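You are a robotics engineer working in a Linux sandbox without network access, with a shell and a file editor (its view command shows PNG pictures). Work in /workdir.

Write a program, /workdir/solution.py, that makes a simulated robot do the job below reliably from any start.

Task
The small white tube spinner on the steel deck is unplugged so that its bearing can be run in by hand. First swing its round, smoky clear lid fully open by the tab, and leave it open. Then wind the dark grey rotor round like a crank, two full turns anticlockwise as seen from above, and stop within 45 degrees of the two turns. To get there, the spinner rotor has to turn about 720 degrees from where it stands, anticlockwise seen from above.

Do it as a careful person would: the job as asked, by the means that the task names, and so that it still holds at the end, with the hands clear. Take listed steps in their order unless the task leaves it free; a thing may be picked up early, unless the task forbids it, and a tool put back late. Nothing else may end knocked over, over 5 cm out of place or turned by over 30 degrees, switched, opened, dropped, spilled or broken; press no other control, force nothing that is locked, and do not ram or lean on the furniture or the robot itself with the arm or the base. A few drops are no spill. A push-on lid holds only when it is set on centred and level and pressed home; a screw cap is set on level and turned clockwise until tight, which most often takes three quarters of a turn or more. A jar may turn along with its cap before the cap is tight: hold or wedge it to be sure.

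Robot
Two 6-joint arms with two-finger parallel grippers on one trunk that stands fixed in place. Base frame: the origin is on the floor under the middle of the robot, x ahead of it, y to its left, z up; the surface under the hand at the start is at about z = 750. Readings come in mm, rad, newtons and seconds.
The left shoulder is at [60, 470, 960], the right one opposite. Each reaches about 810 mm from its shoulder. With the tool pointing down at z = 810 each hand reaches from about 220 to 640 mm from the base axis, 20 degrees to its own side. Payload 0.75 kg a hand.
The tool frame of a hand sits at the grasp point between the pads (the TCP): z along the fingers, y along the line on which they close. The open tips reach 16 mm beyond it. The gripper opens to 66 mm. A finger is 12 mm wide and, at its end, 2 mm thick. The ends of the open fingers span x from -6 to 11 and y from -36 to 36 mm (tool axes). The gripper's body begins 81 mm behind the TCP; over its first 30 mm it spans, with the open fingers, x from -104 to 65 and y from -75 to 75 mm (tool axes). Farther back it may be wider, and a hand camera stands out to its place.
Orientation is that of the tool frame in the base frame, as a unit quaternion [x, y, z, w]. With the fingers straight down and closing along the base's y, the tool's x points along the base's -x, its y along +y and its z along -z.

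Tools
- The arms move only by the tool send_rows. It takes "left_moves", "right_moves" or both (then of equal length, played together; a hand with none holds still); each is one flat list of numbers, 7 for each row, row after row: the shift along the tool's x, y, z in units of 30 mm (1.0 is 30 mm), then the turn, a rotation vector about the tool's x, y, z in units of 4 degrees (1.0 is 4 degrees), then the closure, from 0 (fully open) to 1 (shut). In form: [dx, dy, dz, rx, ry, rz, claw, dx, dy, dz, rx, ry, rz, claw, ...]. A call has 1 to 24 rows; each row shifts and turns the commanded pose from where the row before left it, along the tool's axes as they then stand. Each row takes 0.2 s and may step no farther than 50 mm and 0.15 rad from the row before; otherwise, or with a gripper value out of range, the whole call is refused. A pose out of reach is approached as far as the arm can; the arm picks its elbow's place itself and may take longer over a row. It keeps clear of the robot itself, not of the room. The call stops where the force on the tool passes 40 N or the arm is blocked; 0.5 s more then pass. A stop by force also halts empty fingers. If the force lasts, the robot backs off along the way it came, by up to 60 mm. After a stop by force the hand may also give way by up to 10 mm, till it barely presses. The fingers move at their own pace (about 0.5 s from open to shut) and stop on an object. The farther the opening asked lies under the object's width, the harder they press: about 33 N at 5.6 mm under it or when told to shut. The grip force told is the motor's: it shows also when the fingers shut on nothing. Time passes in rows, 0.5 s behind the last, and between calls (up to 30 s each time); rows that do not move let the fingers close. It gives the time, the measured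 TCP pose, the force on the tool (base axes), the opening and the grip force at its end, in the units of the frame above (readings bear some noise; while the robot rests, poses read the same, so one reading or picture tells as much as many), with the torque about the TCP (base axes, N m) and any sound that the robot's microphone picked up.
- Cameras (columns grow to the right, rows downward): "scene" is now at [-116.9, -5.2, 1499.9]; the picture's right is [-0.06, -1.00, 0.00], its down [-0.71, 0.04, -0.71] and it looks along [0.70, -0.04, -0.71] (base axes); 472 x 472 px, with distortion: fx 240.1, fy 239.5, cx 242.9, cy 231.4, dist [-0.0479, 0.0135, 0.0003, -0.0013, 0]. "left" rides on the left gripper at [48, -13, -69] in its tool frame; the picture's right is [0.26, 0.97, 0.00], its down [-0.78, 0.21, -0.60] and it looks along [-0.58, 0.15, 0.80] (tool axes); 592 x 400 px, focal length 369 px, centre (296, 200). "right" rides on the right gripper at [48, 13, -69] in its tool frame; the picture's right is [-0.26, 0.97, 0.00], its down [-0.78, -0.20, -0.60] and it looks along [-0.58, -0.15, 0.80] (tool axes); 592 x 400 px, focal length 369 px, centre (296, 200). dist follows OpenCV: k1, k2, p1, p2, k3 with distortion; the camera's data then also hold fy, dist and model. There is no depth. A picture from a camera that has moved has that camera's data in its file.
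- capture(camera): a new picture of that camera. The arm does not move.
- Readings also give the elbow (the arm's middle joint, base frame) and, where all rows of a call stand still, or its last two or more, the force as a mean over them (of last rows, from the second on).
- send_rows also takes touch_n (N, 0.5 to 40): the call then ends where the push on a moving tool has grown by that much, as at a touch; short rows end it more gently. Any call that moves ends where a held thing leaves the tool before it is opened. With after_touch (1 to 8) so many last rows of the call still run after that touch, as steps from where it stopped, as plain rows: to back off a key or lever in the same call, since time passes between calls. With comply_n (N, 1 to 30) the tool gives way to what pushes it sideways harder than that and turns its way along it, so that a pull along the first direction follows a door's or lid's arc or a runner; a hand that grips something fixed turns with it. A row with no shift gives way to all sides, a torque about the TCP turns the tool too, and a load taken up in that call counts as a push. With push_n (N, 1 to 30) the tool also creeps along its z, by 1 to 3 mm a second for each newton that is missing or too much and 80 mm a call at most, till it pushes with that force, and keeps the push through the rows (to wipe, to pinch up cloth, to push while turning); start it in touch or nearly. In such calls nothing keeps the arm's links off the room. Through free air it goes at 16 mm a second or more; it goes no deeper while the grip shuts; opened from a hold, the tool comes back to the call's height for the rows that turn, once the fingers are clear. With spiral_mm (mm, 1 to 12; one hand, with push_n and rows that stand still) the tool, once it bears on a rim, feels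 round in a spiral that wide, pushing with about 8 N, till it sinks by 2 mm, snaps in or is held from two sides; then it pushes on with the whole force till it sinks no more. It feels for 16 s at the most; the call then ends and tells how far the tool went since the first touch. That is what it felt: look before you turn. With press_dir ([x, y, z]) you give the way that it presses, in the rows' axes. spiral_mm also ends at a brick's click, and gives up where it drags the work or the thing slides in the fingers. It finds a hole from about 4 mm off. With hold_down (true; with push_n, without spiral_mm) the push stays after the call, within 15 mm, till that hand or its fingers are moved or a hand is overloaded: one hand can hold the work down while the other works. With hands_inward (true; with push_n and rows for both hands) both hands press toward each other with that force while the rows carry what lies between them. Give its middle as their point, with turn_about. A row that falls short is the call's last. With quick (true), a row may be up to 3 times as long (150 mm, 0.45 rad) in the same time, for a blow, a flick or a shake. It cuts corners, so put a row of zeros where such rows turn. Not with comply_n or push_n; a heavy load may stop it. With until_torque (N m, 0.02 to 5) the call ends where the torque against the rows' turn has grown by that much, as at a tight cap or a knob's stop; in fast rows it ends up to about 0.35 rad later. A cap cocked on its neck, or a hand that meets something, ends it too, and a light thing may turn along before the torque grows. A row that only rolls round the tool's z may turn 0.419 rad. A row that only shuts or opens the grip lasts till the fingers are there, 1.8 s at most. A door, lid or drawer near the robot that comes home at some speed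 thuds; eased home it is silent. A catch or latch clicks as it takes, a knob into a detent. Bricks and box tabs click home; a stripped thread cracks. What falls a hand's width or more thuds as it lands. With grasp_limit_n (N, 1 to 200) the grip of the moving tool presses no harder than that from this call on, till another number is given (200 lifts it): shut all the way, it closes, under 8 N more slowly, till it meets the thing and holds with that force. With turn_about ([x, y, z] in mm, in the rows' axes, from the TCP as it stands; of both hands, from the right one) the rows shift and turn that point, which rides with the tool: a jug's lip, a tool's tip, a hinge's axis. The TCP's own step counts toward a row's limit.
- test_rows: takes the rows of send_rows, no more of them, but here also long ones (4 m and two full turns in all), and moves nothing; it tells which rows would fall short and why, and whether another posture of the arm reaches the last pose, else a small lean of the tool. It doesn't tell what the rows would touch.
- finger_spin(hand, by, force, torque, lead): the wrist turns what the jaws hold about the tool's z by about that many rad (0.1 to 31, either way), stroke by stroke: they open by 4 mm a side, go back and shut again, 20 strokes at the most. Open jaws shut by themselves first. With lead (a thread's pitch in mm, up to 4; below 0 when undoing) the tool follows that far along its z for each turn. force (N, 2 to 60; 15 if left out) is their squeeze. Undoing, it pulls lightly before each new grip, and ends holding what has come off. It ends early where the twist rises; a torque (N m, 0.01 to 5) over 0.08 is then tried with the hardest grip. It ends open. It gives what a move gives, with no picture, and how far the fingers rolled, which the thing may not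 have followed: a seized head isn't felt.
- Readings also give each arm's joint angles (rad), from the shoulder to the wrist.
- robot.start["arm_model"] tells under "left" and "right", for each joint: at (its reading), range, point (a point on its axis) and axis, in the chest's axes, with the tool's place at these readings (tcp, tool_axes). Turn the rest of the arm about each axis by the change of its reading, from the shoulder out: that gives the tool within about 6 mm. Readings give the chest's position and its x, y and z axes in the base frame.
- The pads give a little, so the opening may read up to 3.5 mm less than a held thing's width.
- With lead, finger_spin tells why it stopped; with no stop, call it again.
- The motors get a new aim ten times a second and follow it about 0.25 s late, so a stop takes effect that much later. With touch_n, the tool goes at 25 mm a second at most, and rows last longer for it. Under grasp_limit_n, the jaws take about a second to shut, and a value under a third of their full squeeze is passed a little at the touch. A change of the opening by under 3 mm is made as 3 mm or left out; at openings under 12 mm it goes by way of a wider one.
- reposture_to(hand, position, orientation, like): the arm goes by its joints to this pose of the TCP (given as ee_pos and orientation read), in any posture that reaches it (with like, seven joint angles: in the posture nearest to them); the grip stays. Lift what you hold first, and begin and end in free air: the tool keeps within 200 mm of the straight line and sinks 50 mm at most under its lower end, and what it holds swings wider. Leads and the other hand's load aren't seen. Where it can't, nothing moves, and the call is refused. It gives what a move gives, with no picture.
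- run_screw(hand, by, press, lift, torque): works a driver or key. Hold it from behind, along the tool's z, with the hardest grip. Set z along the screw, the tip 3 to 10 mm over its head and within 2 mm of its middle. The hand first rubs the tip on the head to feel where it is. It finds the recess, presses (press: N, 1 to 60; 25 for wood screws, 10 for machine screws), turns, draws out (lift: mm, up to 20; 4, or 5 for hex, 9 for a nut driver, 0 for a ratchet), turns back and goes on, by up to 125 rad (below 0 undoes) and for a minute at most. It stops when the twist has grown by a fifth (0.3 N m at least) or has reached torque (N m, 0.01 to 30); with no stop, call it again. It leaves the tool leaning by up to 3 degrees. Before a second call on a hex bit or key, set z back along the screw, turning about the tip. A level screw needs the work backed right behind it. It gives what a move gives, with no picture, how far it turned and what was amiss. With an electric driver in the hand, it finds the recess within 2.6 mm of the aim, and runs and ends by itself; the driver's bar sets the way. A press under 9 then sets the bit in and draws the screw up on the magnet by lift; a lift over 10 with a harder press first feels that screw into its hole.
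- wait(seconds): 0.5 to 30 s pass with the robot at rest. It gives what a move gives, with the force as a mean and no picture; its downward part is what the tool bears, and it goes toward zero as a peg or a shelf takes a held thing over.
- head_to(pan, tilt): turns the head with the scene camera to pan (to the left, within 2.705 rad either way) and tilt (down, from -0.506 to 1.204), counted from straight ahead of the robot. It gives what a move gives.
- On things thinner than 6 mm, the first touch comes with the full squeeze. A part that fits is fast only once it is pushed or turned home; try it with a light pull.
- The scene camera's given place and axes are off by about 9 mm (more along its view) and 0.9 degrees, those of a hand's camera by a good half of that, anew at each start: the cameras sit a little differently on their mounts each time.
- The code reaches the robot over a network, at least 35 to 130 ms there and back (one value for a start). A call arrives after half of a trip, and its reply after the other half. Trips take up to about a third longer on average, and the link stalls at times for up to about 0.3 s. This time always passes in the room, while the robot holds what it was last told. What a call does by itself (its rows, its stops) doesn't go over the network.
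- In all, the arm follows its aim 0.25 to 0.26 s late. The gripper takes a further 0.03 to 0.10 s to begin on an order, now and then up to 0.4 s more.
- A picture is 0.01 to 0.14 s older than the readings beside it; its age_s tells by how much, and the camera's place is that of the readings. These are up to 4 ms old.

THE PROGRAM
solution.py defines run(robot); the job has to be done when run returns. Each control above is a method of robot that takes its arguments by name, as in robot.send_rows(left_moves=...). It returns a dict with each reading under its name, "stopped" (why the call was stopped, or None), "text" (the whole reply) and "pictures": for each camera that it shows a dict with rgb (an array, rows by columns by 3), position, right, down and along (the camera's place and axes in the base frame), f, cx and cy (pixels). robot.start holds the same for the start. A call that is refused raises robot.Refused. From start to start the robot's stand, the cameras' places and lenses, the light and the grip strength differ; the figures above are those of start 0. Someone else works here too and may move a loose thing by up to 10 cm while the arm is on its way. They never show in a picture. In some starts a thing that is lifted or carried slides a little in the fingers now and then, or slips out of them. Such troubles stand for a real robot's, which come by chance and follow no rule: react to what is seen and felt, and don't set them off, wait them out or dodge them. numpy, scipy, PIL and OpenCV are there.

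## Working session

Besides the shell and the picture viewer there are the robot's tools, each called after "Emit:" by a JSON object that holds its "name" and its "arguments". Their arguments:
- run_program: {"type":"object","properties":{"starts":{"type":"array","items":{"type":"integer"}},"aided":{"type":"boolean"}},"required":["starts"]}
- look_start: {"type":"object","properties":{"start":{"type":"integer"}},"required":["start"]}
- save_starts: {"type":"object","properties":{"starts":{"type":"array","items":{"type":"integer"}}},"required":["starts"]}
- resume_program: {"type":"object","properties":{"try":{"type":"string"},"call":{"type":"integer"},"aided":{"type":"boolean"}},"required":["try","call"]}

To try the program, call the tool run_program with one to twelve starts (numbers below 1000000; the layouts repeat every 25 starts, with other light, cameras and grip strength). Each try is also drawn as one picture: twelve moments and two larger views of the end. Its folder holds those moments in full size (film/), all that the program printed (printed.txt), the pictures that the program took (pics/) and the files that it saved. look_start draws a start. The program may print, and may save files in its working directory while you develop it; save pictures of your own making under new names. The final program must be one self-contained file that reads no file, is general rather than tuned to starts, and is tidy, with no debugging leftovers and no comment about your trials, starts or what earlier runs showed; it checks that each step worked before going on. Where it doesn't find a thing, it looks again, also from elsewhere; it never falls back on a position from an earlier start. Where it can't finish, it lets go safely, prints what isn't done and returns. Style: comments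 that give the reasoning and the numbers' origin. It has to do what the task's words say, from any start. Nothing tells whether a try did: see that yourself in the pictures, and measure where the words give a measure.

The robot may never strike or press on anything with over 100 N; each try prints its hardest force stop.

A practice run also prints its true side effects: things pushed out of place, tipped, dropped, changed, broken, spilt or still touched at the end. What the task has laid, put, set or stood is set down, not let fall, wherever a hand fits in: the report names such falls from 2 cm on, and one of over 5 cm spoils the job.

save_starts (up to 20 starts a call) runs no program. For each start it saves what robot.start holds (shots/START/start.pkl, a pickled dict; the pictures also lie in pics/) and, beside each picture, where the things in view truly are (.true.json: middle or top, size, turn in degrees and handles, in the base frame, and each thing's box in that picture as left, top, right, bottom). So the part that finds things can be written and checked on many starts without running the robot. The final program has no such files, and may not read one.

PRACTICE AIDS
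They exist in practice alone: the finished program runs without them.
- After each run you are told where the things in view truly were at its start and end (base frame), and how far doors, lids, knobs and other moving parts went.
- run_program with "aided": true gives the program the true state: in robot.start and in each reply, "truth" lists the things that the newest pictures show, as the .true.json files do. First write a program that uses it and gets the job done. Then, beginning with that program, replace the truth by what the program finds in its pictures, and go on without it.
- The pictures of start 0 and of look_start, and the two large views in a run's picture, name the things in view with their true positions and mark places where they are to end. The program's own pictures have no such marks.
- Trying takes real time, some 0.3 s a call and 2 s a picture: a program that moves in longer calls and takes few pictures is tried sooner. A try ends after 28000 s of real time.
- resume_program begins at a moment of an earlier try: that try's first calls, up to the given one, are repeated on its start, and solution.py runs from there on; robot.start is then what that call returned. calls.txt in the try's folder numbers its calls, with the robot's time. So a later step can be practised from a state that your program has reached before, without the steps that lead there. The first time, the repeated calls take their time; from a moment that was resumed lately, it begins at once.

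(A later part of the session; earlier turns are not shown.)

View /workdir/z.png

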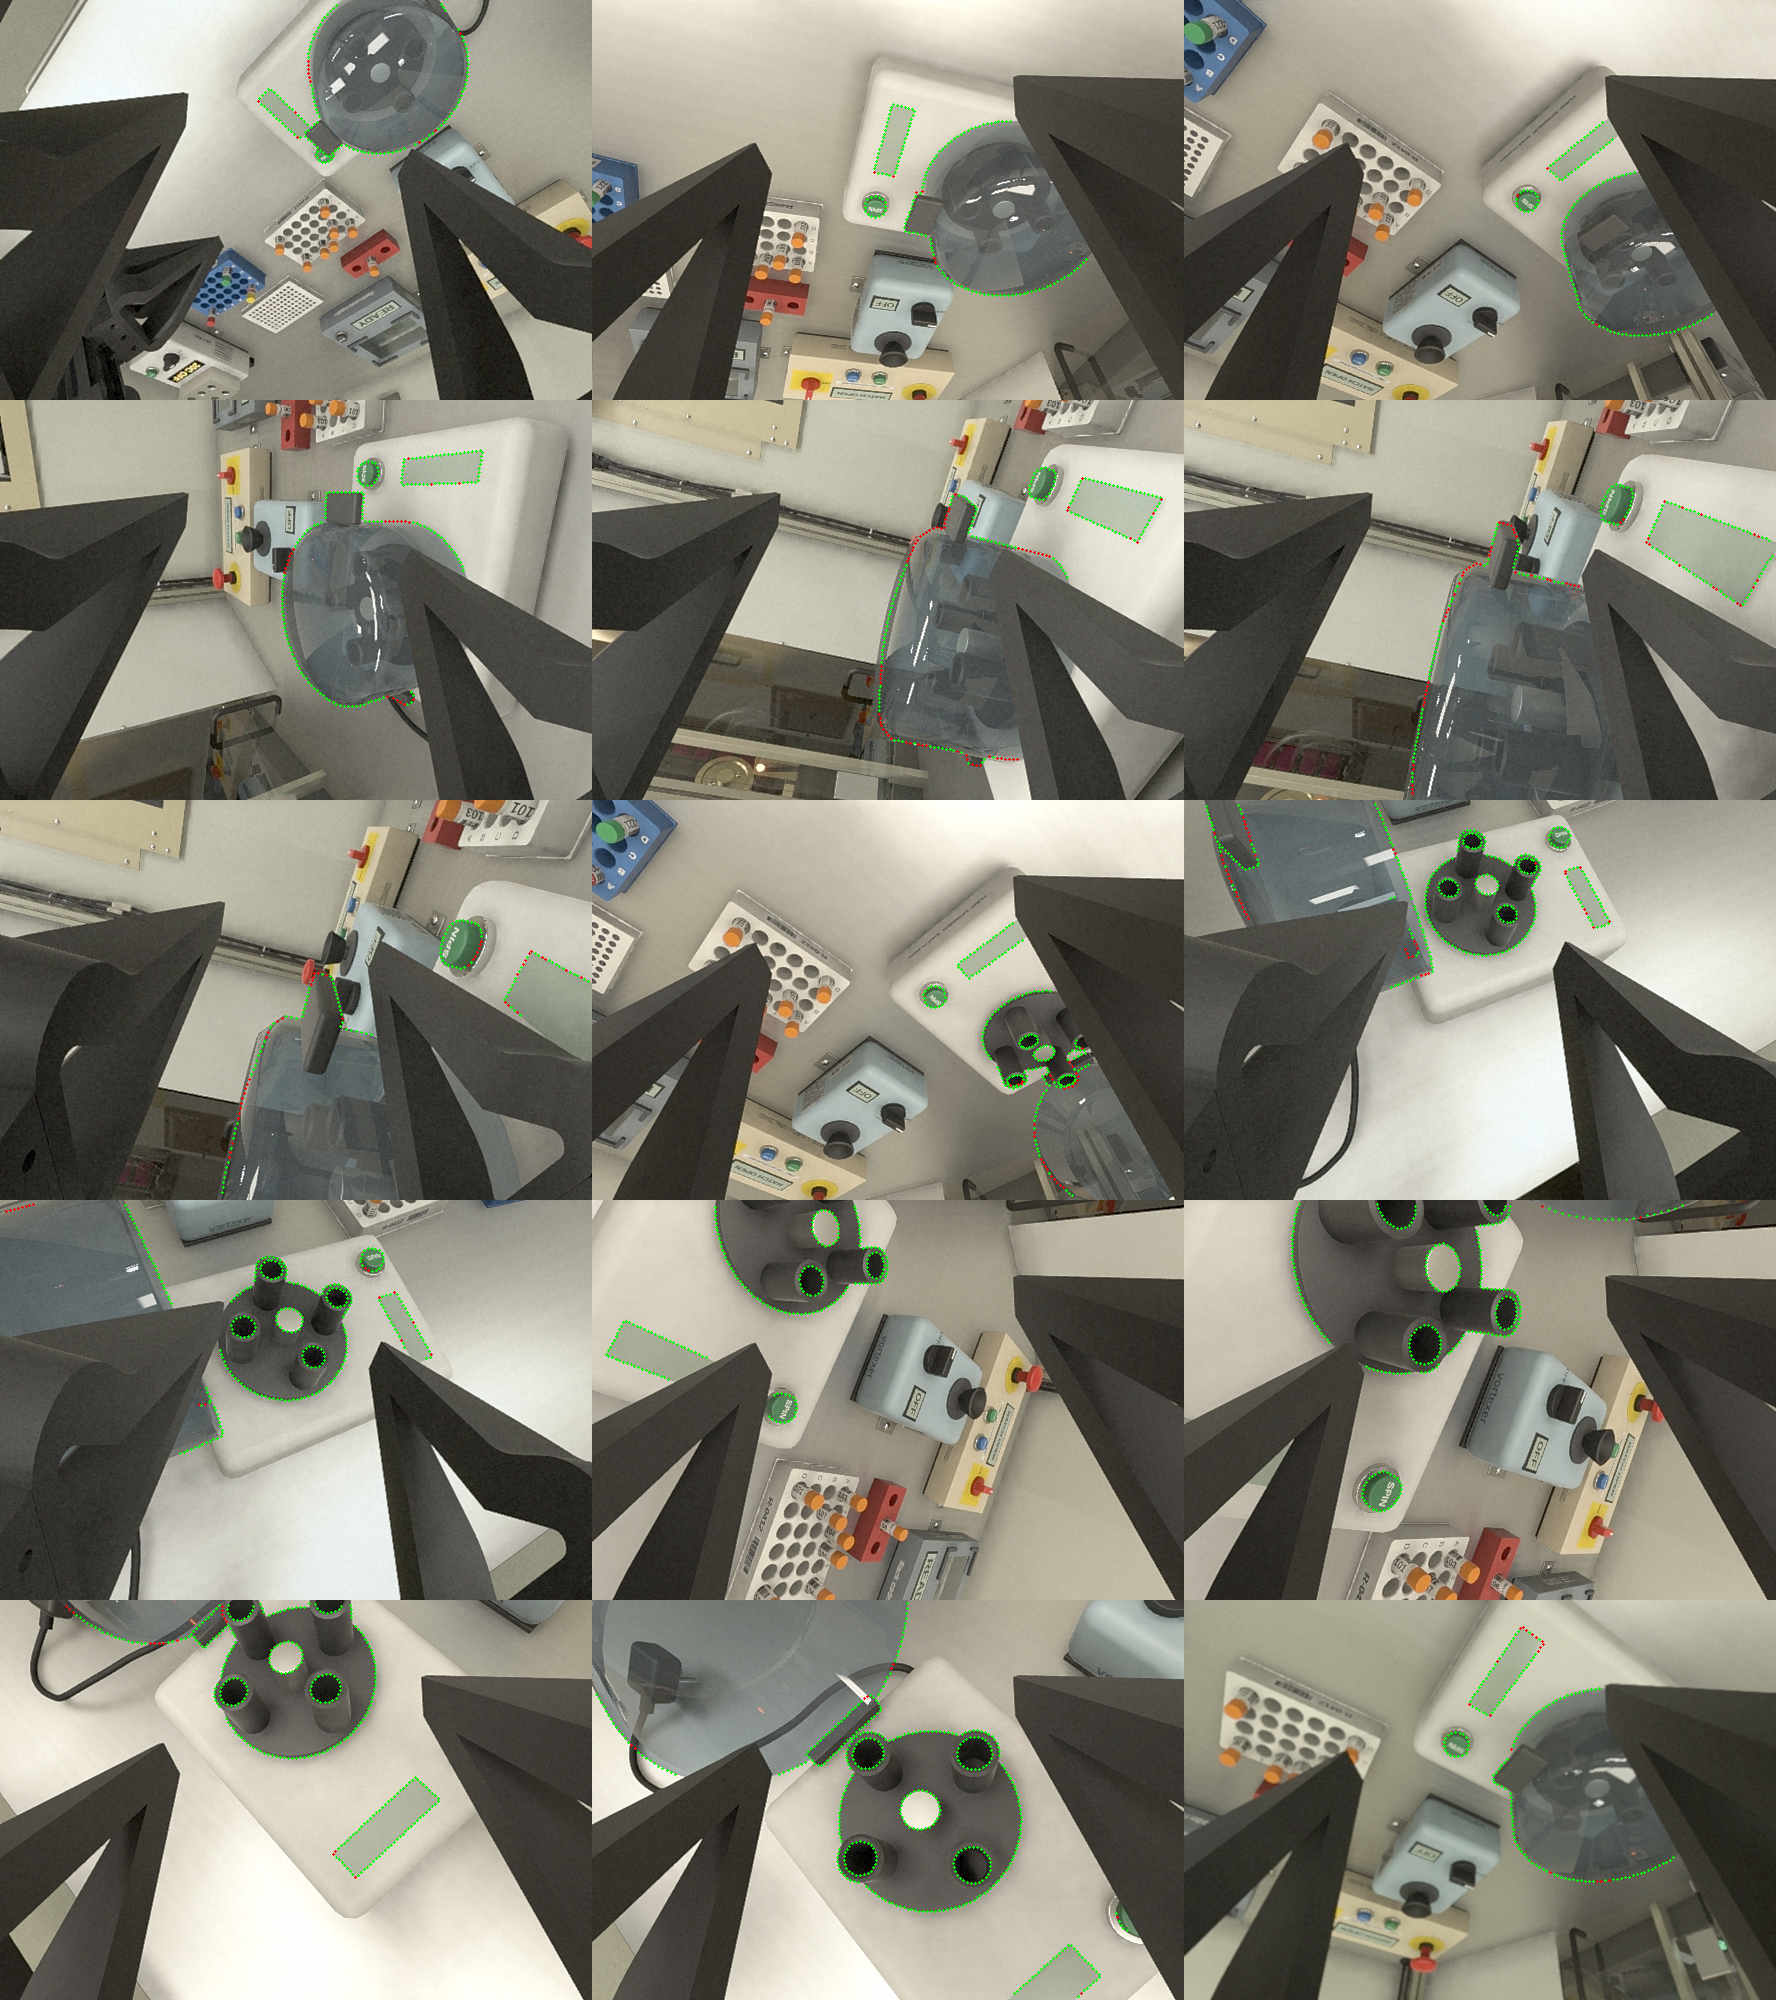

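```bash
cd /workdir && ls -la . dev runs && cat dev/lib.py dev/e3.py
```

```text
.:
total 19040
drwxr-xr-x  7 agent agent    4096 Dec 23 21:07 .
drwxr-xr-x 22 root  root     4096 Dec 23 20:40 ..
-rw-r--r--  1 agent agent 3823091 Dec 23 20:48 all_hand.png
-rw-r--r--  1 agent agent 5713875 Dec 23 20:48 all_scene.png
drwxr-xr-x  2 agent agent    4096 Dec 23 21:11 dev
-rw-r--r--  1 agent agent  186238 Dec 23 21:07 m_left.png
-rw-r--r--  1 agent agent  186301 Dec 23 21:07 m_right.png
drwxr-xr-x  2 agent agent    4096 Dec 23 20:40 pics
drwxr-xr-x  5 agent agent    4096 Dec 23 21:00 runs
drwxr-xr-x 27 agent agent    4096 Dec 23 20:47 shots
-rw-r--r--  1 agent agent    5130 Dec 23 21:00 solution.py
drwxr-xr-x  3 agent agent    4096 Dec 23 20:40 start0
-rw-r--r--  1 agent agent 5247581 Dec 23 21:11 z.png
-rw-r--r--  1 agent agent 4292365 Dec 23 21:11 z2.png

dev:
total 68
drwxr-xr-x 2 agent agent 4096 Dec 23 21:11 .
drwxr-xr-x 7 agent agent 4096 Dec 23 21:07 ..
-rw-r--r-- 1 agent agent  925 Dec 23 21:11 SD.pkl
-rw-r--r-- 1 agent agent 1901 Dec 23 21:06 ba0.py
-rw-r--r-- 1 agent agent  978 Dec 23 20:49 e1.py
-rw-r--r-- 1 agent agent 1853 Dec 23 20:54 e2.py
-rw-r--r-- 1 agent agent 2611 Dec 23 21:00 e3.py
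-rw-r--r-- 1 agent agent  687 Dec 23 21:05 f1.py
-rw-r--r-- 1 agent agent  678 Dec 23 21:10 fing.py
-rw-r--r-- 1 agent agent  605 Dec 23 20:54 k2.py
-rw-r--r-- 1 agent agent 2223 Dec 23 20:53 kin.py
-rw-r--r-- 1 agent agent 2519 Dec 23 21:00 lib.py
-rw-r--r-- 1 agent agent  644 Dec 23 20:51 mont.py
-rw-r--r-- 1 agent agent 4794 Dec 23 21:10 spin.py
-rw-r--r-- 1 agent agent 7634 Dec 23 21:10 vis0.py

runs:
total 20
drwxr-xr-x 5 agent agent 4096 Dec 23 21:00 .
drwxr-xr-x 7 agent agent 4096 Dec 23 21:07 ..
drwxr-xr-x 4 agent agent 4096 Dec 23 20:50 003_start2
drwxr-xr-x 4 agent agent 4096 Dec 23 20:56 004_start2
drwxr-xr-x 4 agent agent 4096 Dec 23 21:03 005_start1
import numpy as np, pickle
from scipy.spatial.transform import Rotation as Rot

DOWN = np.array([[-1.,0,0],[0,1,0],[0,0,-1]])
def rot(axis, deg):
    a=np.array(axis,float); return Rot.from_rotvec(a/np.linalg.norm(a)*np.radians(deg)).as_matrix()
LOG=[];MOVES=[]
class Arm:
    def __init__(s, robot, side):
        s.robot=robot; s.side=side; s.last=robot.start
        s.p,s.R=s.read(); s.claw=0.
    def read(s, r=None):
        r=r or s.last
        return np.array(r[s.side+'_ee_pos'],float), Rot.from_quat(r[s.side+'_orientation']).as_matrix()
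    def rows(s, poses):
        out=[];p,R=s.p,s.R
        for (q,Q,c) in poses:
            out.append(list(R.T@(q-p)/30)+list(np.degrees(Rot.from_matrix(R.T@Q).as_rotvec())/4)+[c]); p,R=q,Q
        return out
    def path(s, poses, **kw):
        for i in range(0,len(poses),24):
            ch=poses[i:i+24]
            flat=[float(v) for r in s.rows(ch) for v in r]
            s.last=s.robot.send_rows(**{s.side+'_moves':flat},**kw)
            s.p,s.R,s.claw=ch[-1]
            s.report(); MOVES.append((s.side,ch,{k:v for k,v in s.last.items() if k!='pictures'}))
            if s.last['stopped']:
                print('STOPPED',s.last['stopped']); s.p,s.R=s.read(); break
        return s.last
    def report(s):
        p,R=s.read(); r=s.last
        print(f"t={r['t']:.1f} cmd",s.p.round(1),'err',(p-s.p).round(1),'rot',np.degrees(Rot.from_matrix(R@s.R.T).as_rotvec()).round(1),'F',r[s.side+'_wrist_force'],'T',r[s.side+'_torque'],'gap',r[s.side+'_finger_gap'],r[s.side+'_grasp_force'],'q',r[s.side+'_joint angles'], list(r.get('pictures',{})))
    def line(s,p=None,R=None,claw=None,step=30,turn=6):
        p=s.p if p is None else np.array(p,float); R=s.R if R is None else R; claw=s.claw if claw is None else claw
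        rv=Rot.from_matrix(R@s.R.T).as_rotvec()
        n=int(max(1,np.ceil(np.linalg.norm(p-s.p)/step),np.ceil(np.degrees(np.linalg.norm(rv))/turn)))
        return [(s.p+(p-s.p)*k/n, Rot.from_rotvec(rv*k/n).as_matrix()@s.R, claw) for k in range(1,n+1)]
    def go(s,p=None,R=None,claw=None,step=30,turn=6,**kw):
        return s.path(s.line(p,R,claw,step,turn),**kw)
def snap(robot,cam,tag):
    r=robot.capture(camera=cam)
    LOG.append((tag,r)); return r
def dump(name='log.pkl'):
    pickle.dump((LOG,MOVES),open(name,'wb'))
def truth(r):
    t=r['truth']
    if isinstance(t,dict): t=t.get('things',t)
    return {x['name']:x for x in t}

def aim(az, lean, roll=0):
    return rot([0,0,1],az)@rot([0,1,0],-lean)@DOWN@rot([0,0,1],roll)
def run(robot):
    T=truth(robot.start); C=np.array(T['spinner rotor']['pivot']); H=C+[0,68,4]
    a=Arm(robot,'right'); l=Arm(robot,'left')
    a.go([300,-260,1060],aim(45,0))
    l.go([300,240,1070],DOWN)
    robot.head_to(pan=0,tilt=0.87)
    snap(robot,'scene','s0')
    # friction data: circles in free air
    az=np.degrees(np.arctan2(C[1]+470,C[0]-60))
    Rc=aim(az,48,90); c0=C+[0,-20,130]
    a.go(c0+[38,0,0],Rc,claw=1)
    for k in range(1,25):
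        a.path([(c0+38*np.array([np.cos(t),np.sin(t),0]),Rc,1) for t in np.radians(30*k-np.array([20,10,0]))])
    for k in range(3):
        r=robot.wait(seconds=1.0); a.last=r; a.report()
    a.path([(a.p,a.R,1)]*5)
    for k in range(8): a.go(a.p+[0,0,4])
    for k in range(12): a.go(a.p+[0,0,-4])
    # finger shape seen from the left camera
    a.go([400,-60,1000],aim(60,60,90))
    l.go([350,70,1090],aim(-60,0,0)); snap(robot,'left','f1')
    a.go(R=aim(60,60,180)); snap(robot,'left','f2')
    a.go(R=aim(60,60,90))
    a.go([330,-220,1050],aim(45,0),claw=0)
    l.go([300,240,1070],DOWN)
    a.go(C+[-110,-130,190],aim(30,0)); snap(robot,'right','a')
    l.go(R=rot([0,0,1],-90)@DOWN); l.go(R=rot([0,0,1],-179)@DOWN)
    R0=rot([0,0,1],-10)@np.array([[0,-1,0],[0,0,-1],[1,0,0]],float).T
    p0=C+[-4,-76,60]
    a.go(C+[-30,-230,200],aim(60,0)); snap(robot,'right','b')
    l.go(C+[-120,-50,150],rot([0,0,1],-25)@rot([0,1,0],30)@rot([0,0,1],10)@R0); snap(robot,'left','l0')
    l.go(p0-100*R0[:,2]+[0,0,30],R0); snap(robot,'left','l1')
    l.go(p0-45*R0[:,2],R0); snap(robot,'left','l2')
    l.go(claw=0.3); l.go(p0,step=10); snap(robot,'left','l3')
    l.go(claw=1)
    for s in range(0,110,10):
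        l.path([(H+rot([-1,0,0],s+k)@(p0-H),rot([-1,0,0],s+k)@R0,1) for k in (3.3,6.6,10)])
        if s%30==10:
            r=snap(robot,'right',f'sw{s+10}'); print('lid',truth(r)['spinner lid']['now'],truth(r)['tube spinner'])
        if l.last['stopped']: break
    l.go(claw=0.3)
    l.go(l.p-60*l.R[:,2],step=15)
    l.go(l.p+[-40,0,80])
    l.go(C+[-110,90,190],aim(-35,0,180)); snap(robot,'left','o0')
    l.go(C+[-110,90,190],aim(-35,55,180)); snap(robot,'left','o1')
    l.go(C+[-70,60,150],aim(-35,55,180)); snap(robot,'left','o2')
    l.go(C+[-110,90,190],aim(-35,55,180))
    a.go(C+[-40,-80,140],aim(az,48,90)); snap(robot,'right','c')
    a.go(C+[-20,-40,90],aim(az,48,90)); snap(robot,'right','d')
    a.go(C+[-40,-80,140],aim(az,48,179)); snap(robot,'right','e')
    a.go(C+[0,0,110],aim(az,48,179)); snap(robot,'right','f'); snap(robot,'left','o3')
    a.go(claw=1); snap(robot,'right','g'); snap(robot,'scene','s3')
    dump()
```

```bash
cd /workdir && cat dev/kin.py dev/vis0.py dev/spin.py dev/fing.py dev/f1.py dev/mont.py
```

```text
import numpy as np, pickle
from scipy.spatial.transform import Rotation as Rot
from scipy.optimize import least_squares
D=pickle.load(open('/workdir/shots/0/start.pkl','rb')); M=D['arm_model']; CH=np.array([0,0,960.])
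def rot(axis, deg):
    a=np.array(axis,float); return Rot.from_rotvec(a/np.linalg.norm(a)*np.radians(deg)).as_matrix()
def fk(side,q,pts=False):
    m=M[side]; R=np.eye(3); t=np.zeros(3); P=[]
    for i in range(7):
        a=np.array(m['axis'][i]); p=np.array(m['point'][i]); P.append(R@p+t+CH)
        if i==2: continue
        Ri=Rot.from_rotvec(a*(q[i]-m['at'][i])).as_matrix()
        t=R@(p-Ri@p)+t; R=R@Ri
    out=(R@np.array(m['tcp'])+t+CH, R@np.array(m['tool_axes']).T)
    return out+(P,) if pts else out
def ik(side,p,R,q0=None):
    m=M[side]; idx=[0,1,3,4,5,6]; q0=np.array(m['at'] if q0 is None else q0,float)
    lo=np.array(m['range'])[idx,0];hi=np.array(m['range'])[idx,1]
    def f(x):
        q=np.zeros(7);q[idx]=x;a,A=fk(side,q)
        return np.r_[a-p,200*Rot.from_matrix(A@R.T).as_rotvec()]
    s=least_squares(f,np.clip(q0[idx],lo+1e-3,hi-1e-3),bounds=(lo,hi)); q=np.zeros(7);q[idx]=s.x
    return q,np.linalg.norm(s.fun)
def track(side,poses,q=None):
    out=[]
    for p,R in poses:
        q,e=ik(side,p,R,q); out.append((q,e))
    return out
def interp(A,B,n):
    rv=Rot.from_matrix(B[1]@A[1].T).as_rotvec()
    return [(A[0]+(B[0]-A[0])*k/n, Rot.from_rotvec(rv*k/n).as_matrix()@A[1]) for k in range(1,n+1)]
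if __name__=='__main__':
    np.set_printoptions(precision=2,suppress=True)
    for s in ['left','right']:
        p,R,P=fk(s,M[s]['at'],True); print(p,[np.linalg.norm(P[3]-P[1]),np.linalg.norm(P[5]-P[3]),np.linalg.norm(p-P[5])])
    for C in [(500,0),(450,50),(450,100)]:
        C=np.array([*C,812.]); H=C+[0,68,4]
        for sgn in (1,-1):
            R0=rot([0,0,1],-12)@np.array([[0,-sgn,0],[0,0,-sgn],[1,0,0]],float).T
            assert np.linalg.det(R0)>0
            p0=C+[-8,-76,60]
            start=fk('left',M['left']['at'])
            poses=interp(start,(p0-60*R0[:,2],R0),12)+[(H+rot([-1,0,0],a)@(p0-H),rot([-1,0,0],a)@R0) for a in range(0,106,15)]
            print(C,sgn)
            for q,e in track('left',poses)[3::2]: print('  ',q,round(e,1))
import numpy as np, cv2, json
from PIL import Image
from scipy.spatial.transform import Rotation as Rot
from scipy.ndimage import map_coordinates
def rot(axis, deg):
    a=np.array(axis,float); return Rot.from_rotvec(a/np.linalg.norm(a)*np.radians(deg)).as_matrix()
def rings(x,y,*prof,n=48):
    t=np.arange(n)*2*np.pi/n
    return np.concatenate([np.c_[x+r*np.cos(t),y+r*np.sin(t),np.full(n,z)] for r,z in prof])
def box(xs,ys,zs): return np.array([(x,y,z) for x in xs for y in ys for z in zs],float)
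def load(path):
    c=json.load(open(path+'.json')); c['rgb']=np.asarray(Image.open(path+'.png').convert('RGB')); return c
class View:
    def __init__(s,pic):
        s.rgb=pic['rgb']; im=cv2.GaussianBlur(pic['rgb'].astype(np.float32),(0,0),0.8)
        s.h,s.w=im.shape[:2]; s.f=pic['f']; s.c=np.array([pic['cx'],pic['cy']])-0.5
        s.p=np.array(pic['position'],float); s.R=Rot.from_matrix(np.array([pic['right'],pic['down'],pic['along']]).T).as_matrix()
        grey=im@np.float32([.45,.4,.15]); s.level=cv2.GaussianBlur(grey,(0,0),3)+25
        s.ch=np.stack([grey,2*(im[...,0]-im[...,1])])
    def px(s,P): return P[...,:2]/np.maximum(P[...,2:],5)*s.f+s.c
    def at(s,img,uv): return map_coordinates(img,[uv[...,1],uv[...,0]],order=1,mode='nearest')
def outline(v,V,R,t,step=4):
    """returns index pairs + weights, pixel normals, hull"""
    Pc=V@R.T+t; uv=v.px(Pc)
    i=cv2.convexHull(uv.astype(np.float32),returnPoints=False)[:,0]; j=np.roll(i,-1)
    d=uv[j]-uv[i]; L=np.linalg.norm(d,axis=1)+1e-9; cum=np.r_[0,np.cumsum(L)]
    n=int(np.clip(cum[-1]/step,16,250)); s=(np.arange(n)+.5)*cum[-1]/n
    k=np.searchsorted(cum,s)-1; a=(s-cum[k])/L[k]
    a=a/Pc[j[k],2]/(a/Pc[j[k],2]+(1-a)/Pc[i[k],2])
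    N=np.c_[d[:,1],-d[:,0]]/L[:,None]
    return i[k],j[k],a,N[k],(N,np.sum(N*uv[i],1))
def inside(h,uv,m=0): return (uv@h[0].T-h[1]).max(-1)<m
def offsets(v,uv,N,ch,pol,sig):
    T=np.arange(-np.ceil(2.5*sig)-2,np.ceil(2.5*sig)+2.1,1.0)
    Q=uv[:,None]+N[:,None]*T[None,:,None]
    I=np.where(ch[:,None]==0,v.at(v.ch[0],Q),v.at(v.ch[1],Q))
    g=(I[:,2:]-I[:,:-2])/2; g=np.where(pol[:,None]==0,np.abs(g),g*pol[:,None])
    a,b,c=g[:,:-2],g[:,1:-1],g[:,2:]; pk=(b>a)&(b>=c)&(b>0)
    t=T[2:-2]+np.clip(0.5*(a-c)/np.minimum(a-2*b+c,-1e-6),-.5,.5)
    e=b/v.at(v.level,Q[:,2:-2]); e=pk*e**2/(e**2+0.04**2)
    w=e*np.exp(-t**2/2/sig**2); W=w.sum(1)
    return (w*t).sum(1)/(W+1e-9), W/(W+0.3), w.max(1)
# ---- generic dev bundle adjustment. part = (name, V, channel, polarity, hidden_by names)
def samples(v,parts,R,t,masks=(),step=4):
    O={p[0]:outline(v,p[1],R,t,step) for p in parts}; out=[]
    for k,(name,V,ch,pol,hid) in enumerate(parts):
        if pol is None: continue
        i,j,a,N,_=O[name]; P=V[i]*(1-a[:,None])+V[j]*a[:,None]; uv=v.px(P@R.T+t)
        ok=(uv>3).all(1)&(uv<[v.w-4,v.h-4]).all(1)
        for h in hid:
            if h in O and h!=name: ok&=~inside(O[h][4],uv,2)
        for m in masks: ok&=~inside(m,uv,4)
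        n=ok.sum(); out.append((np.full(n,k),i[ok],j[ok],a[ok],N[ok],uv[ok],np.full(n,ch),np.full(n,pol),P[ok]))
    return [np.concatenate(x) for x in zip(*out)]
def points(parts,S):
    off=np.r_[0,np.cumsum([len(p[1]) for p in parts])]; V=np.concatenate([p[1] for p in parts])
    return V[off[S[0]]+S[1]]*(1-S[3][:,None])+V[off[S[0]]+S[2]]*S[3][:,None]
def coarse(v,S,rng=50,sig=2.5):
    G=[]
    for c in v.ch:
        b=cv2.GaussianBlur(c,(0,0),sig); G.append(np.dstack(np.gradient(b)[::-1])/v.level[...,None])
    G=np.stack(G); sh=np.stack(np.meshgrid(*[np.arange(-rng,rng+1,3)]*2),-1).reshape(-1,2)
    U=np.rint(S[5][None]+sh[:,None]).astype(int); ok=(U>=0).all(-1)&(U<[v.w,v.h]).all(-1); U=np.clip(U,0,[v.w-1,v.h-1])
    g=(G[S[6][None],U[...,1],U[...,0]]*S[4]).sum(-1); g=np.where(S[7]==0,0,g*S[7])
    sc=(np.tanh(g/0.03)*ok).mean(1); return sh[sc.argmax()],sc.max()
def apply(R,t,d): return Rot.from_rotvec(np.radians(d[3:6])).as_matrix()@R, t+d[:3]
def draw(v,S,q=None,sc=1.5):
    im=cv2.resize(((v.rgb/255.)**.7*255).astype('uint8'),None,fx=sc,fy=sc,interpolation=cv2.INTER_CUBIC)
    for k,u in enumerate(S[5]):
        cv2.circle(im,tuple(int(round(x)) for x in (u+.5)*sc-.5),1,(0,255,0) if q is None or q[k]>.35 else (255,0,0),-1)
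    return im
def ba(items,build,dims,free,sigs,dprior=3.,verbose=True):
    """item: dict(v,R0,t0,d,masks,extra,(prior)) ; build(dims,item)->parts ; d = 6 pose + extras"""
    d0=dict(dims)
    for sig in sigs:
        nd=len(free); offs=np.r_[0,np.cumsum([len(it['d']) for it in items])]+nd; n=offs[-1]; A=np.zeros((n,n)); b=np.zeros(n)
        for it,o in zip(items,offs):
            v=it['v']; d=it['d']; parts=build(dims,it,d); R,t=apply(it['R0'],it['t0'],d); S=samples(v,parts,R,t,it.get('masks',()))
            off,w,q=offsets(v,S[5],S[4],S[6],S[7],sig); it['S'],it['q']=S,q
            def f(dm,d):
                R,t=apply(it['R0'],it['t0'],d); return (v.px(points(build(dm,it,d),S)@R.T+t)*S[4]).sum(1)
            f0=f(dims,d); J=[(f({**dims,k:dims[k]+.05},d)-f0)/.05 for k in free]+[(f(dims,d+e*.05)-f0)/.05 for e in np.eye(len(d))]
            J=np.array(J).T; idx=np.r_[np.arange(nd),o+np.arange(len(d))]; w=w/max(sig,1)**2/2
            A[np.ix_(idx,idx)]+=J.T@(J*w[:,None]); b[idx]+=J.T@(w*off)
            pr=1/np.array(it['prior'])**2; ii=o+np.arange(len(d)); A[ii,ii]+=pr; b[ii]-=pr*(d-it.get('d0',0))
        for i,k in enumerate(free): A[i,i]+=1/dprior**2; b[i]-=(dims[k]-d0[k])/dprior**2
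        x=np.linalg.solve(A,b)
        for i,k in enumerate(free): dims[k]+=x[i]
        for it,o in zip(items,offs): it['d']=it['d']+x[o:o+len(it['d'])]
    if verbose and free: print({k:round(float(dims[k]),1) for k in dims}, np.mean([ (it['q']>.35).mean() for it in items]))
    return dims
def sheet(items,out,cols=3,sc=1.0):
    ims=[draw(it['v'],it['S'],it['q'],sc) for it in items]
    h=max(i.shape[0] for i in ims);w=max(i.shape[1] for i in ims); W=np.zeros((h*((len(ims)+cols-1)//cols),w*cols,3),'uint8')
    for k,i in enumerate(ims): W[k//cols*h:k//cols*h+i.shape[0],k%cols*w:k%cols*w+i.shape[1]]=i
    Image.fromarray(W).save(out)
FD=dict(xa0=-5.5,xb0=5.5,yo0=2,xa1=-12,xb1=17,yo1=12,zt=16)
def fingers(D,it,d=None):
    g=it.get('gap',66)/2; out=[]
    for s in (1,-1):
        V=np.r_[box((D['xa0'],D['xb0']),(g+D['g0'],g+D['g0']+D['yo0']),(D['zt'],)),box((D['xa1'],D['xb1']),(g+D['g1'],g+D['yo1']),(-24,))]*[1,s,1]
        out.append((f'f{s}',V,0,1,['root1','root-1']))
        out.append((f'root{s}',box((D['xa1'],D['xb1']),(g,g+D['yo1']),(-22,-30))*[1,s,1],0,None,[]))
    return out
def coarse3(v,S,R,t,shifts,sig=2.5):
    G=[]
    for c in v.ch:
        b=cv2.GaussianBlur(c,(0,0),sig); G.append(np.dstack(np.gradient(b)[::-1])/v.level[...,None])
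    G=np.stack(G); k=slice(None,None,max(1,len(S[0])//150))
    U=np.rint(v.px((S[8][k]@R.T+t)[None]+shifts[:,None])).astype(int); ok=(U>=0).all(-1)&(U<[v.w,v.h]).all(-1); U=np.clip(U,0,[v.w-1,v.h-1])
    g=(G[S[6][k][None],U[...,1],U[...,0]]*S[4][k]).sum(-1); g=g*S[7][k]
    sc=(np.tanh(g/0.03)*ok).mean(1); return shifts[sc.argmax()],sc.max()
def grid(*axes): return np.stack(np.meshgrid(*axes),-1).reshape(-1,len(axes)).astype(float)
def finger_item(d,side,pic=None):
    v=View(pic or d['pictures'][side]); R=Rot.from_quat(d[side+'_orientation']).as_matrix()
    it=dict(v=v,R0=v.R.T@R,t0=v.R.T@(np.array(d[side+'_ee_pos'])-v.p),d=np.zeros(6),prior=[3.5,3.5,7]+[.35]*3,gap=d[side+'_finger_gap'])
    S=samples(v,fingers(FD,it),it['R0'],it['t0']); g=np.arange(-13,13.1,1); it['d'][:3],_=coarse3(v,S,it['R0'],it['t0'],grid(g,g,np.arange(-24,25,2)))
    return it
FD=dict(xa0=-1.5,xb0=8.3,yo0=2,xa1=-15.4,xb1=16.6,yo1=18.3,zt=16,g0=-0.4,g1=3.3)
from vis0 import *
import pickle,glob,sys
np.set_printoptions(precision=1,suppress=True,linewidth=200)
SD=dict(lx0=-52.4,lx1=10.5,ly0=-109,ly1=-91.5,br=8.5,bz0=4,bz1=10,dr=50,dz0=2,dz1=7,rp=34.2,pr=9,hp=42.5,hr=6,hubr=8,hh=33.5,
 R=64,z0=1,z1=66,R2=58,z2=72,R3=30,z3=78,z4=80,tw=15,ty0=-84,ty1=-64,tz0=57.5,tz1=62.5,bx=75,by0=-125,by1=75,rr=10,hw=20,hy0=64,hy1=72,hz=8)
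def rbox(D):
    r=D['rr']; k=np.radians([0,30,60,90]); S=np.array([(np.cos(a)*np.cos(b),np.sin(a)*np.cos(b),np.sin(b)) for a in k for b in k[:3]]+[(0,0,1)])*r
    return np.concatenate([np.array([x,y,z])+S*[sx,sy,sz] for x,sx in ((-D['bx']+r,-1),(D['bx']-r,1)) for y,sy in ((D['by0']+r,-1),(D['by1']-r,1)) for z,sz in ((-r,1),(-62+r,-1))])
def spinner(D,it,d):
    lid,phi=d[6],d[7]; H=np.array([0,68,4.]); L=rot([-1,0,0],lid); sw=lambda V:(V-H)@L.T+H
    posts=[f'p{k}' for k in range(4)]; dark=['lid','tab','disc','hinge']+posts
    P=[('lcd',box((D['lx0'],D['lx1']),(D['ly0'],D['ly1']),(0.3,)),1,1,dark+['btn']),
       ('btn',rings(40,-98,(D['br'],D['bz0']),(D['br'],D['bz1']-1),(D['br']-1,D['bz1']),n=24),1,1,dark),
       ('lid',sw(rings(0,0,(D['R'],D['z0']),(D['R'],D['z1']),(D['R2'],D['z2']),(D['R3'],D['z3']),(1,D['z4']))),0,1,['tab','hinge']+(posts+['disc'] if it['open'] else [])),
       ('tab',sw(box((-D['tw'],D['tw']),(D['ty0'],D['ty1']),(D['tz0'],D['tz1']))),0,1,[] if it['open'] else ['lid']),
       ('hinge',box((-D['hw'],D['hw']),(D['hy0'],D['hy1']),(0,D['hz'])),0,1,['disc']+posts+([] if it['open'] else ['lid'])),
       ('body',rbox(D),0,0 if it.get('body') else None,dark+['btn'])]
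    if it['open']:
        P.append(('disc',rings(0,0,(D['dr'],D['dz0']),(D['dr'],D['dz1'])),0,1,posts+['hubs']))
        P.append(('hubs',rings(0,0,(D['hubr'],D['dz1']),(D['hubr'],D['hh']),n=24),0,None,[]))
        P.append(('hub',rings(0,0,(D['hubr'],D['hh']),n=24),0,-1,[]))
        for k in range(4):
            x,y=D['rp']*np.cos(np.radians(phi+90*k)),D['rp']*np.sin(np.radians(phi+90*k))
            P.append((f'p{k}',rings(x,y,(D['pr'],D['dz1']),(D['pr'],D['hp']),n=24),0,1,['disc']+posts))
            P.append((f'h{k}',rings(x,y,(D['hr'],D['hp']),n=24),0,1,[]))
    return P
def getlog(run):
    L=pickle.load(open(glob.glob(f'/workdir/runs/{run}*/log.pkl')[0],'rb'))
    return L[0] if isinstance(L,tuple) else L
def make(run,tags):
    L=getlog(run); out=[]; st=pickle.load(open('/workdir/shots/%s/start.pkl'%glob.glob(f'/workdir/runs/{run}*')[0].split('start')[1],'rb'))
    mount={}
    for side in ('left','right'):
        it=finger_item(st,side); ba([it],fingers,FD,[],[5,4,3,2,1,1]); mount[side]=(it['R0'],it['t0'],it['d'])
    last=None
    for tag,r in L:
        side=list(r['pictures'])[0]
        T={x['name']:x for x in r['truth']}; last={**(last or {}),**T}; T=last
        if side=='scene' or (tag,side[0]) not in tags: continue
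        v=View(r['pictures'][side]); Rs=rot([0,0,1],T['tube spinner']['yaw']+90); O=np.array(T['spinner rotor']['pivot']); lid=T['spinner lid']['now']
        Rf,tf=apply(*mount[side]); g=23 if (run,tag,side) in [('005','l3','left'),('005','o1','left'),('005','o2','left'),('004','l1','left'),('004','l2','left')] else 33
        masks=[outline(v,np.r_[box((-1.5,8.3),(g-.4,g+2),(16,)),box((-24,22),(g+5,g+29),(-48,))]*[1,s,1],Rf,tf)[4] for s in (1,-1)]
        it=dict(v=v,R0=v.R.T@Rs,t0=v.R.T@(O-v.p),d=np.r_[np.zeros(6),lid,0],d0=np.r_[np.zeros(6),lid,0],prior=[20]*3+[4]*3+[.1,.5],open=lid>50,masks=masks,tag=(run,tag,side),r=r,Rs=Rs,O=O,mount=(Rf,tf),Rr=v.R@mount[side][0],pr=v.p+v.R@mount[side][1])
        S=samples(v,spinner(SD,it,it['d']),it['R0'],it['t0'],masks); g=np.arange(-36,36.1,2); it['d'][:3],sc=coarse3(v,S,it['R0'],it['t0'],grid(g,g,np.arange(-30,31,6)))
        out.append(it)
    return out
def report(it):
    v=it['v']; R,t=apply(it['R0'],it['t0'],it['d']); Rf,tf=it['mount']; side=it['tag'][2]; r=it['r']
    Rt=it['Rs']@R.T@Rf; pt=it['O']+it['Rs']@R.T@(tf-t); Rr=it['Rr']
    print(it['tag'],'q %.2f'%(it['q']>.35).mean(),'true-read',pt-it['pr'],np.degrees(Rot.from_matrix(Rt@Rr.T).as_rotvec()),'at',it['pr']-it['O'])
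if __name__=='__main__':
    items=make('005',[('f1','l'),('a','r'),('b','r'),('l0','l'),('l1','l'),('l2','l'),('l3','l'),('sw110','r'),('o1','l'),('o2','l'),('c','r'),('d','r'),('e','r'),('f','r')])
    items+=make('004',[('a','r'),('b','r'),('l0','l'),('l1','l'),('l2','l'),('sw105','r'),('c','r'),('d','r')])+make('003',[('a','r'),('b','r'),('c','r'),('d','r'),('e','r'),('f','r')])
    ba(items,spinner,SD,[],[8,8,6,6,5,4,4,3])
    free=[k for k in SD if k not in ('bx','by0','by1','rr','bz1')]
    ba(items,spinner,SD,free,[4,3,3,3,2,2,2,1.5,1.5,1,1,1,1],dprior=3)
    for it in items: report(it)
    pickle.dump(SD,open('SD.pkl','wb'))
    sheet(items[:15],'/workdir/z.png'); sheet(items[15:],'/workdir/z2.png')
from vis0 import *
import pickle
np.set_printoptions(precision=2,suppress=True,linewidth=200)
items=[]
for s in range(25):
    d=pickle.load(open(f'/workdir/shots/{s}/start.pkl','rb'))
    for side in ('left','right'): items.append(finger_item(d,side))
ba(items,fingers,FD,[],[5,4,3,2,2])
print(np.array([(it['q']>.35).mean() for it in items]))
ba(items,fingers,FD,['xa0','xb0','xa1','xb1','yo1','g0','g1'],[2,2,1.5,1,1,1,1,1,1,1],dprior=3)
D=np.array([it['d'] for it in items]); print(D[::2].mean(0),D[1::2].mean(0),D.std(0),np.abs(D).max(0)); print(np.array([(it['q']>.35).mean() for it in items]))
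sheet(sorted(items,key=lambda it:(it['q']>.35).mean())[:6],'/workdir/z.png')
import kin,pickle,sys
from kin import *
np.set_printoptions(precision=1,suppress=True,linewidth=200)
kin.M.update(pickle.load(open('/workdir/shots/1/start.pkl','rb'))['arm_model'])
LOG,MOVES=pickle.load(open('/workdir/runs/005_start1/log.pkl','rb'))
prev={}
for i,(side,ch,r) in enumerate(MOVES):
    q=np.array(r[side+'_joint angles']); p,R,_=ch[-1]
    qc,e=ik(side,p,R,q); q2,_=ik(side,ch[-2][0],ch[-2][1],qc) if len(ch)>1 else (prev.get(side,qc),0)
    pm,Rm=fk(side,q)
    prev[side]=qc
    idx=[0,1,3,4,5,6]
    if i<2 or 14<i<62 or 62<i<75: print(i,side[0],'last dq',(1000*(qc-q2))[idx].round(0),'err',(1000*(q-qc))[idx].round(0),'fk',np.abs(pm-r[side+'_ee_pos']).max().round(1))
import sys,glob
from PIL import Image, ImageDraw
def mont(files,out,cols=3,scale=1.0):
    ims=[Image.open(f).convert('RGB') for f in files]
    w=int(max(i.width for i in ims)*scale);h=int(max(i.height for i in ims)*scale)
    W=Image.new('RGB',(cols*w,((len(ims)+cols-1)//cols)*h))
    for k,(i,f) in enumerate(zip(ims,files)):
        i=i.resize((int(i.width*scale),int(i.height*scale)),Image.BICUBIC)
        ImageDraw.Draw(i).text((3,3),'/'.join(f.split('/')[-3::2]),fill=(255,0,0))
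        W.paste(i,((k%cols)*w,(k//cols)*h))
    W.save(out)
if __name__=='__main__':
    mont(sys.argv[4:],sys.argv[1],int(sys.argv[2]),float(sys.argv[3]))
```

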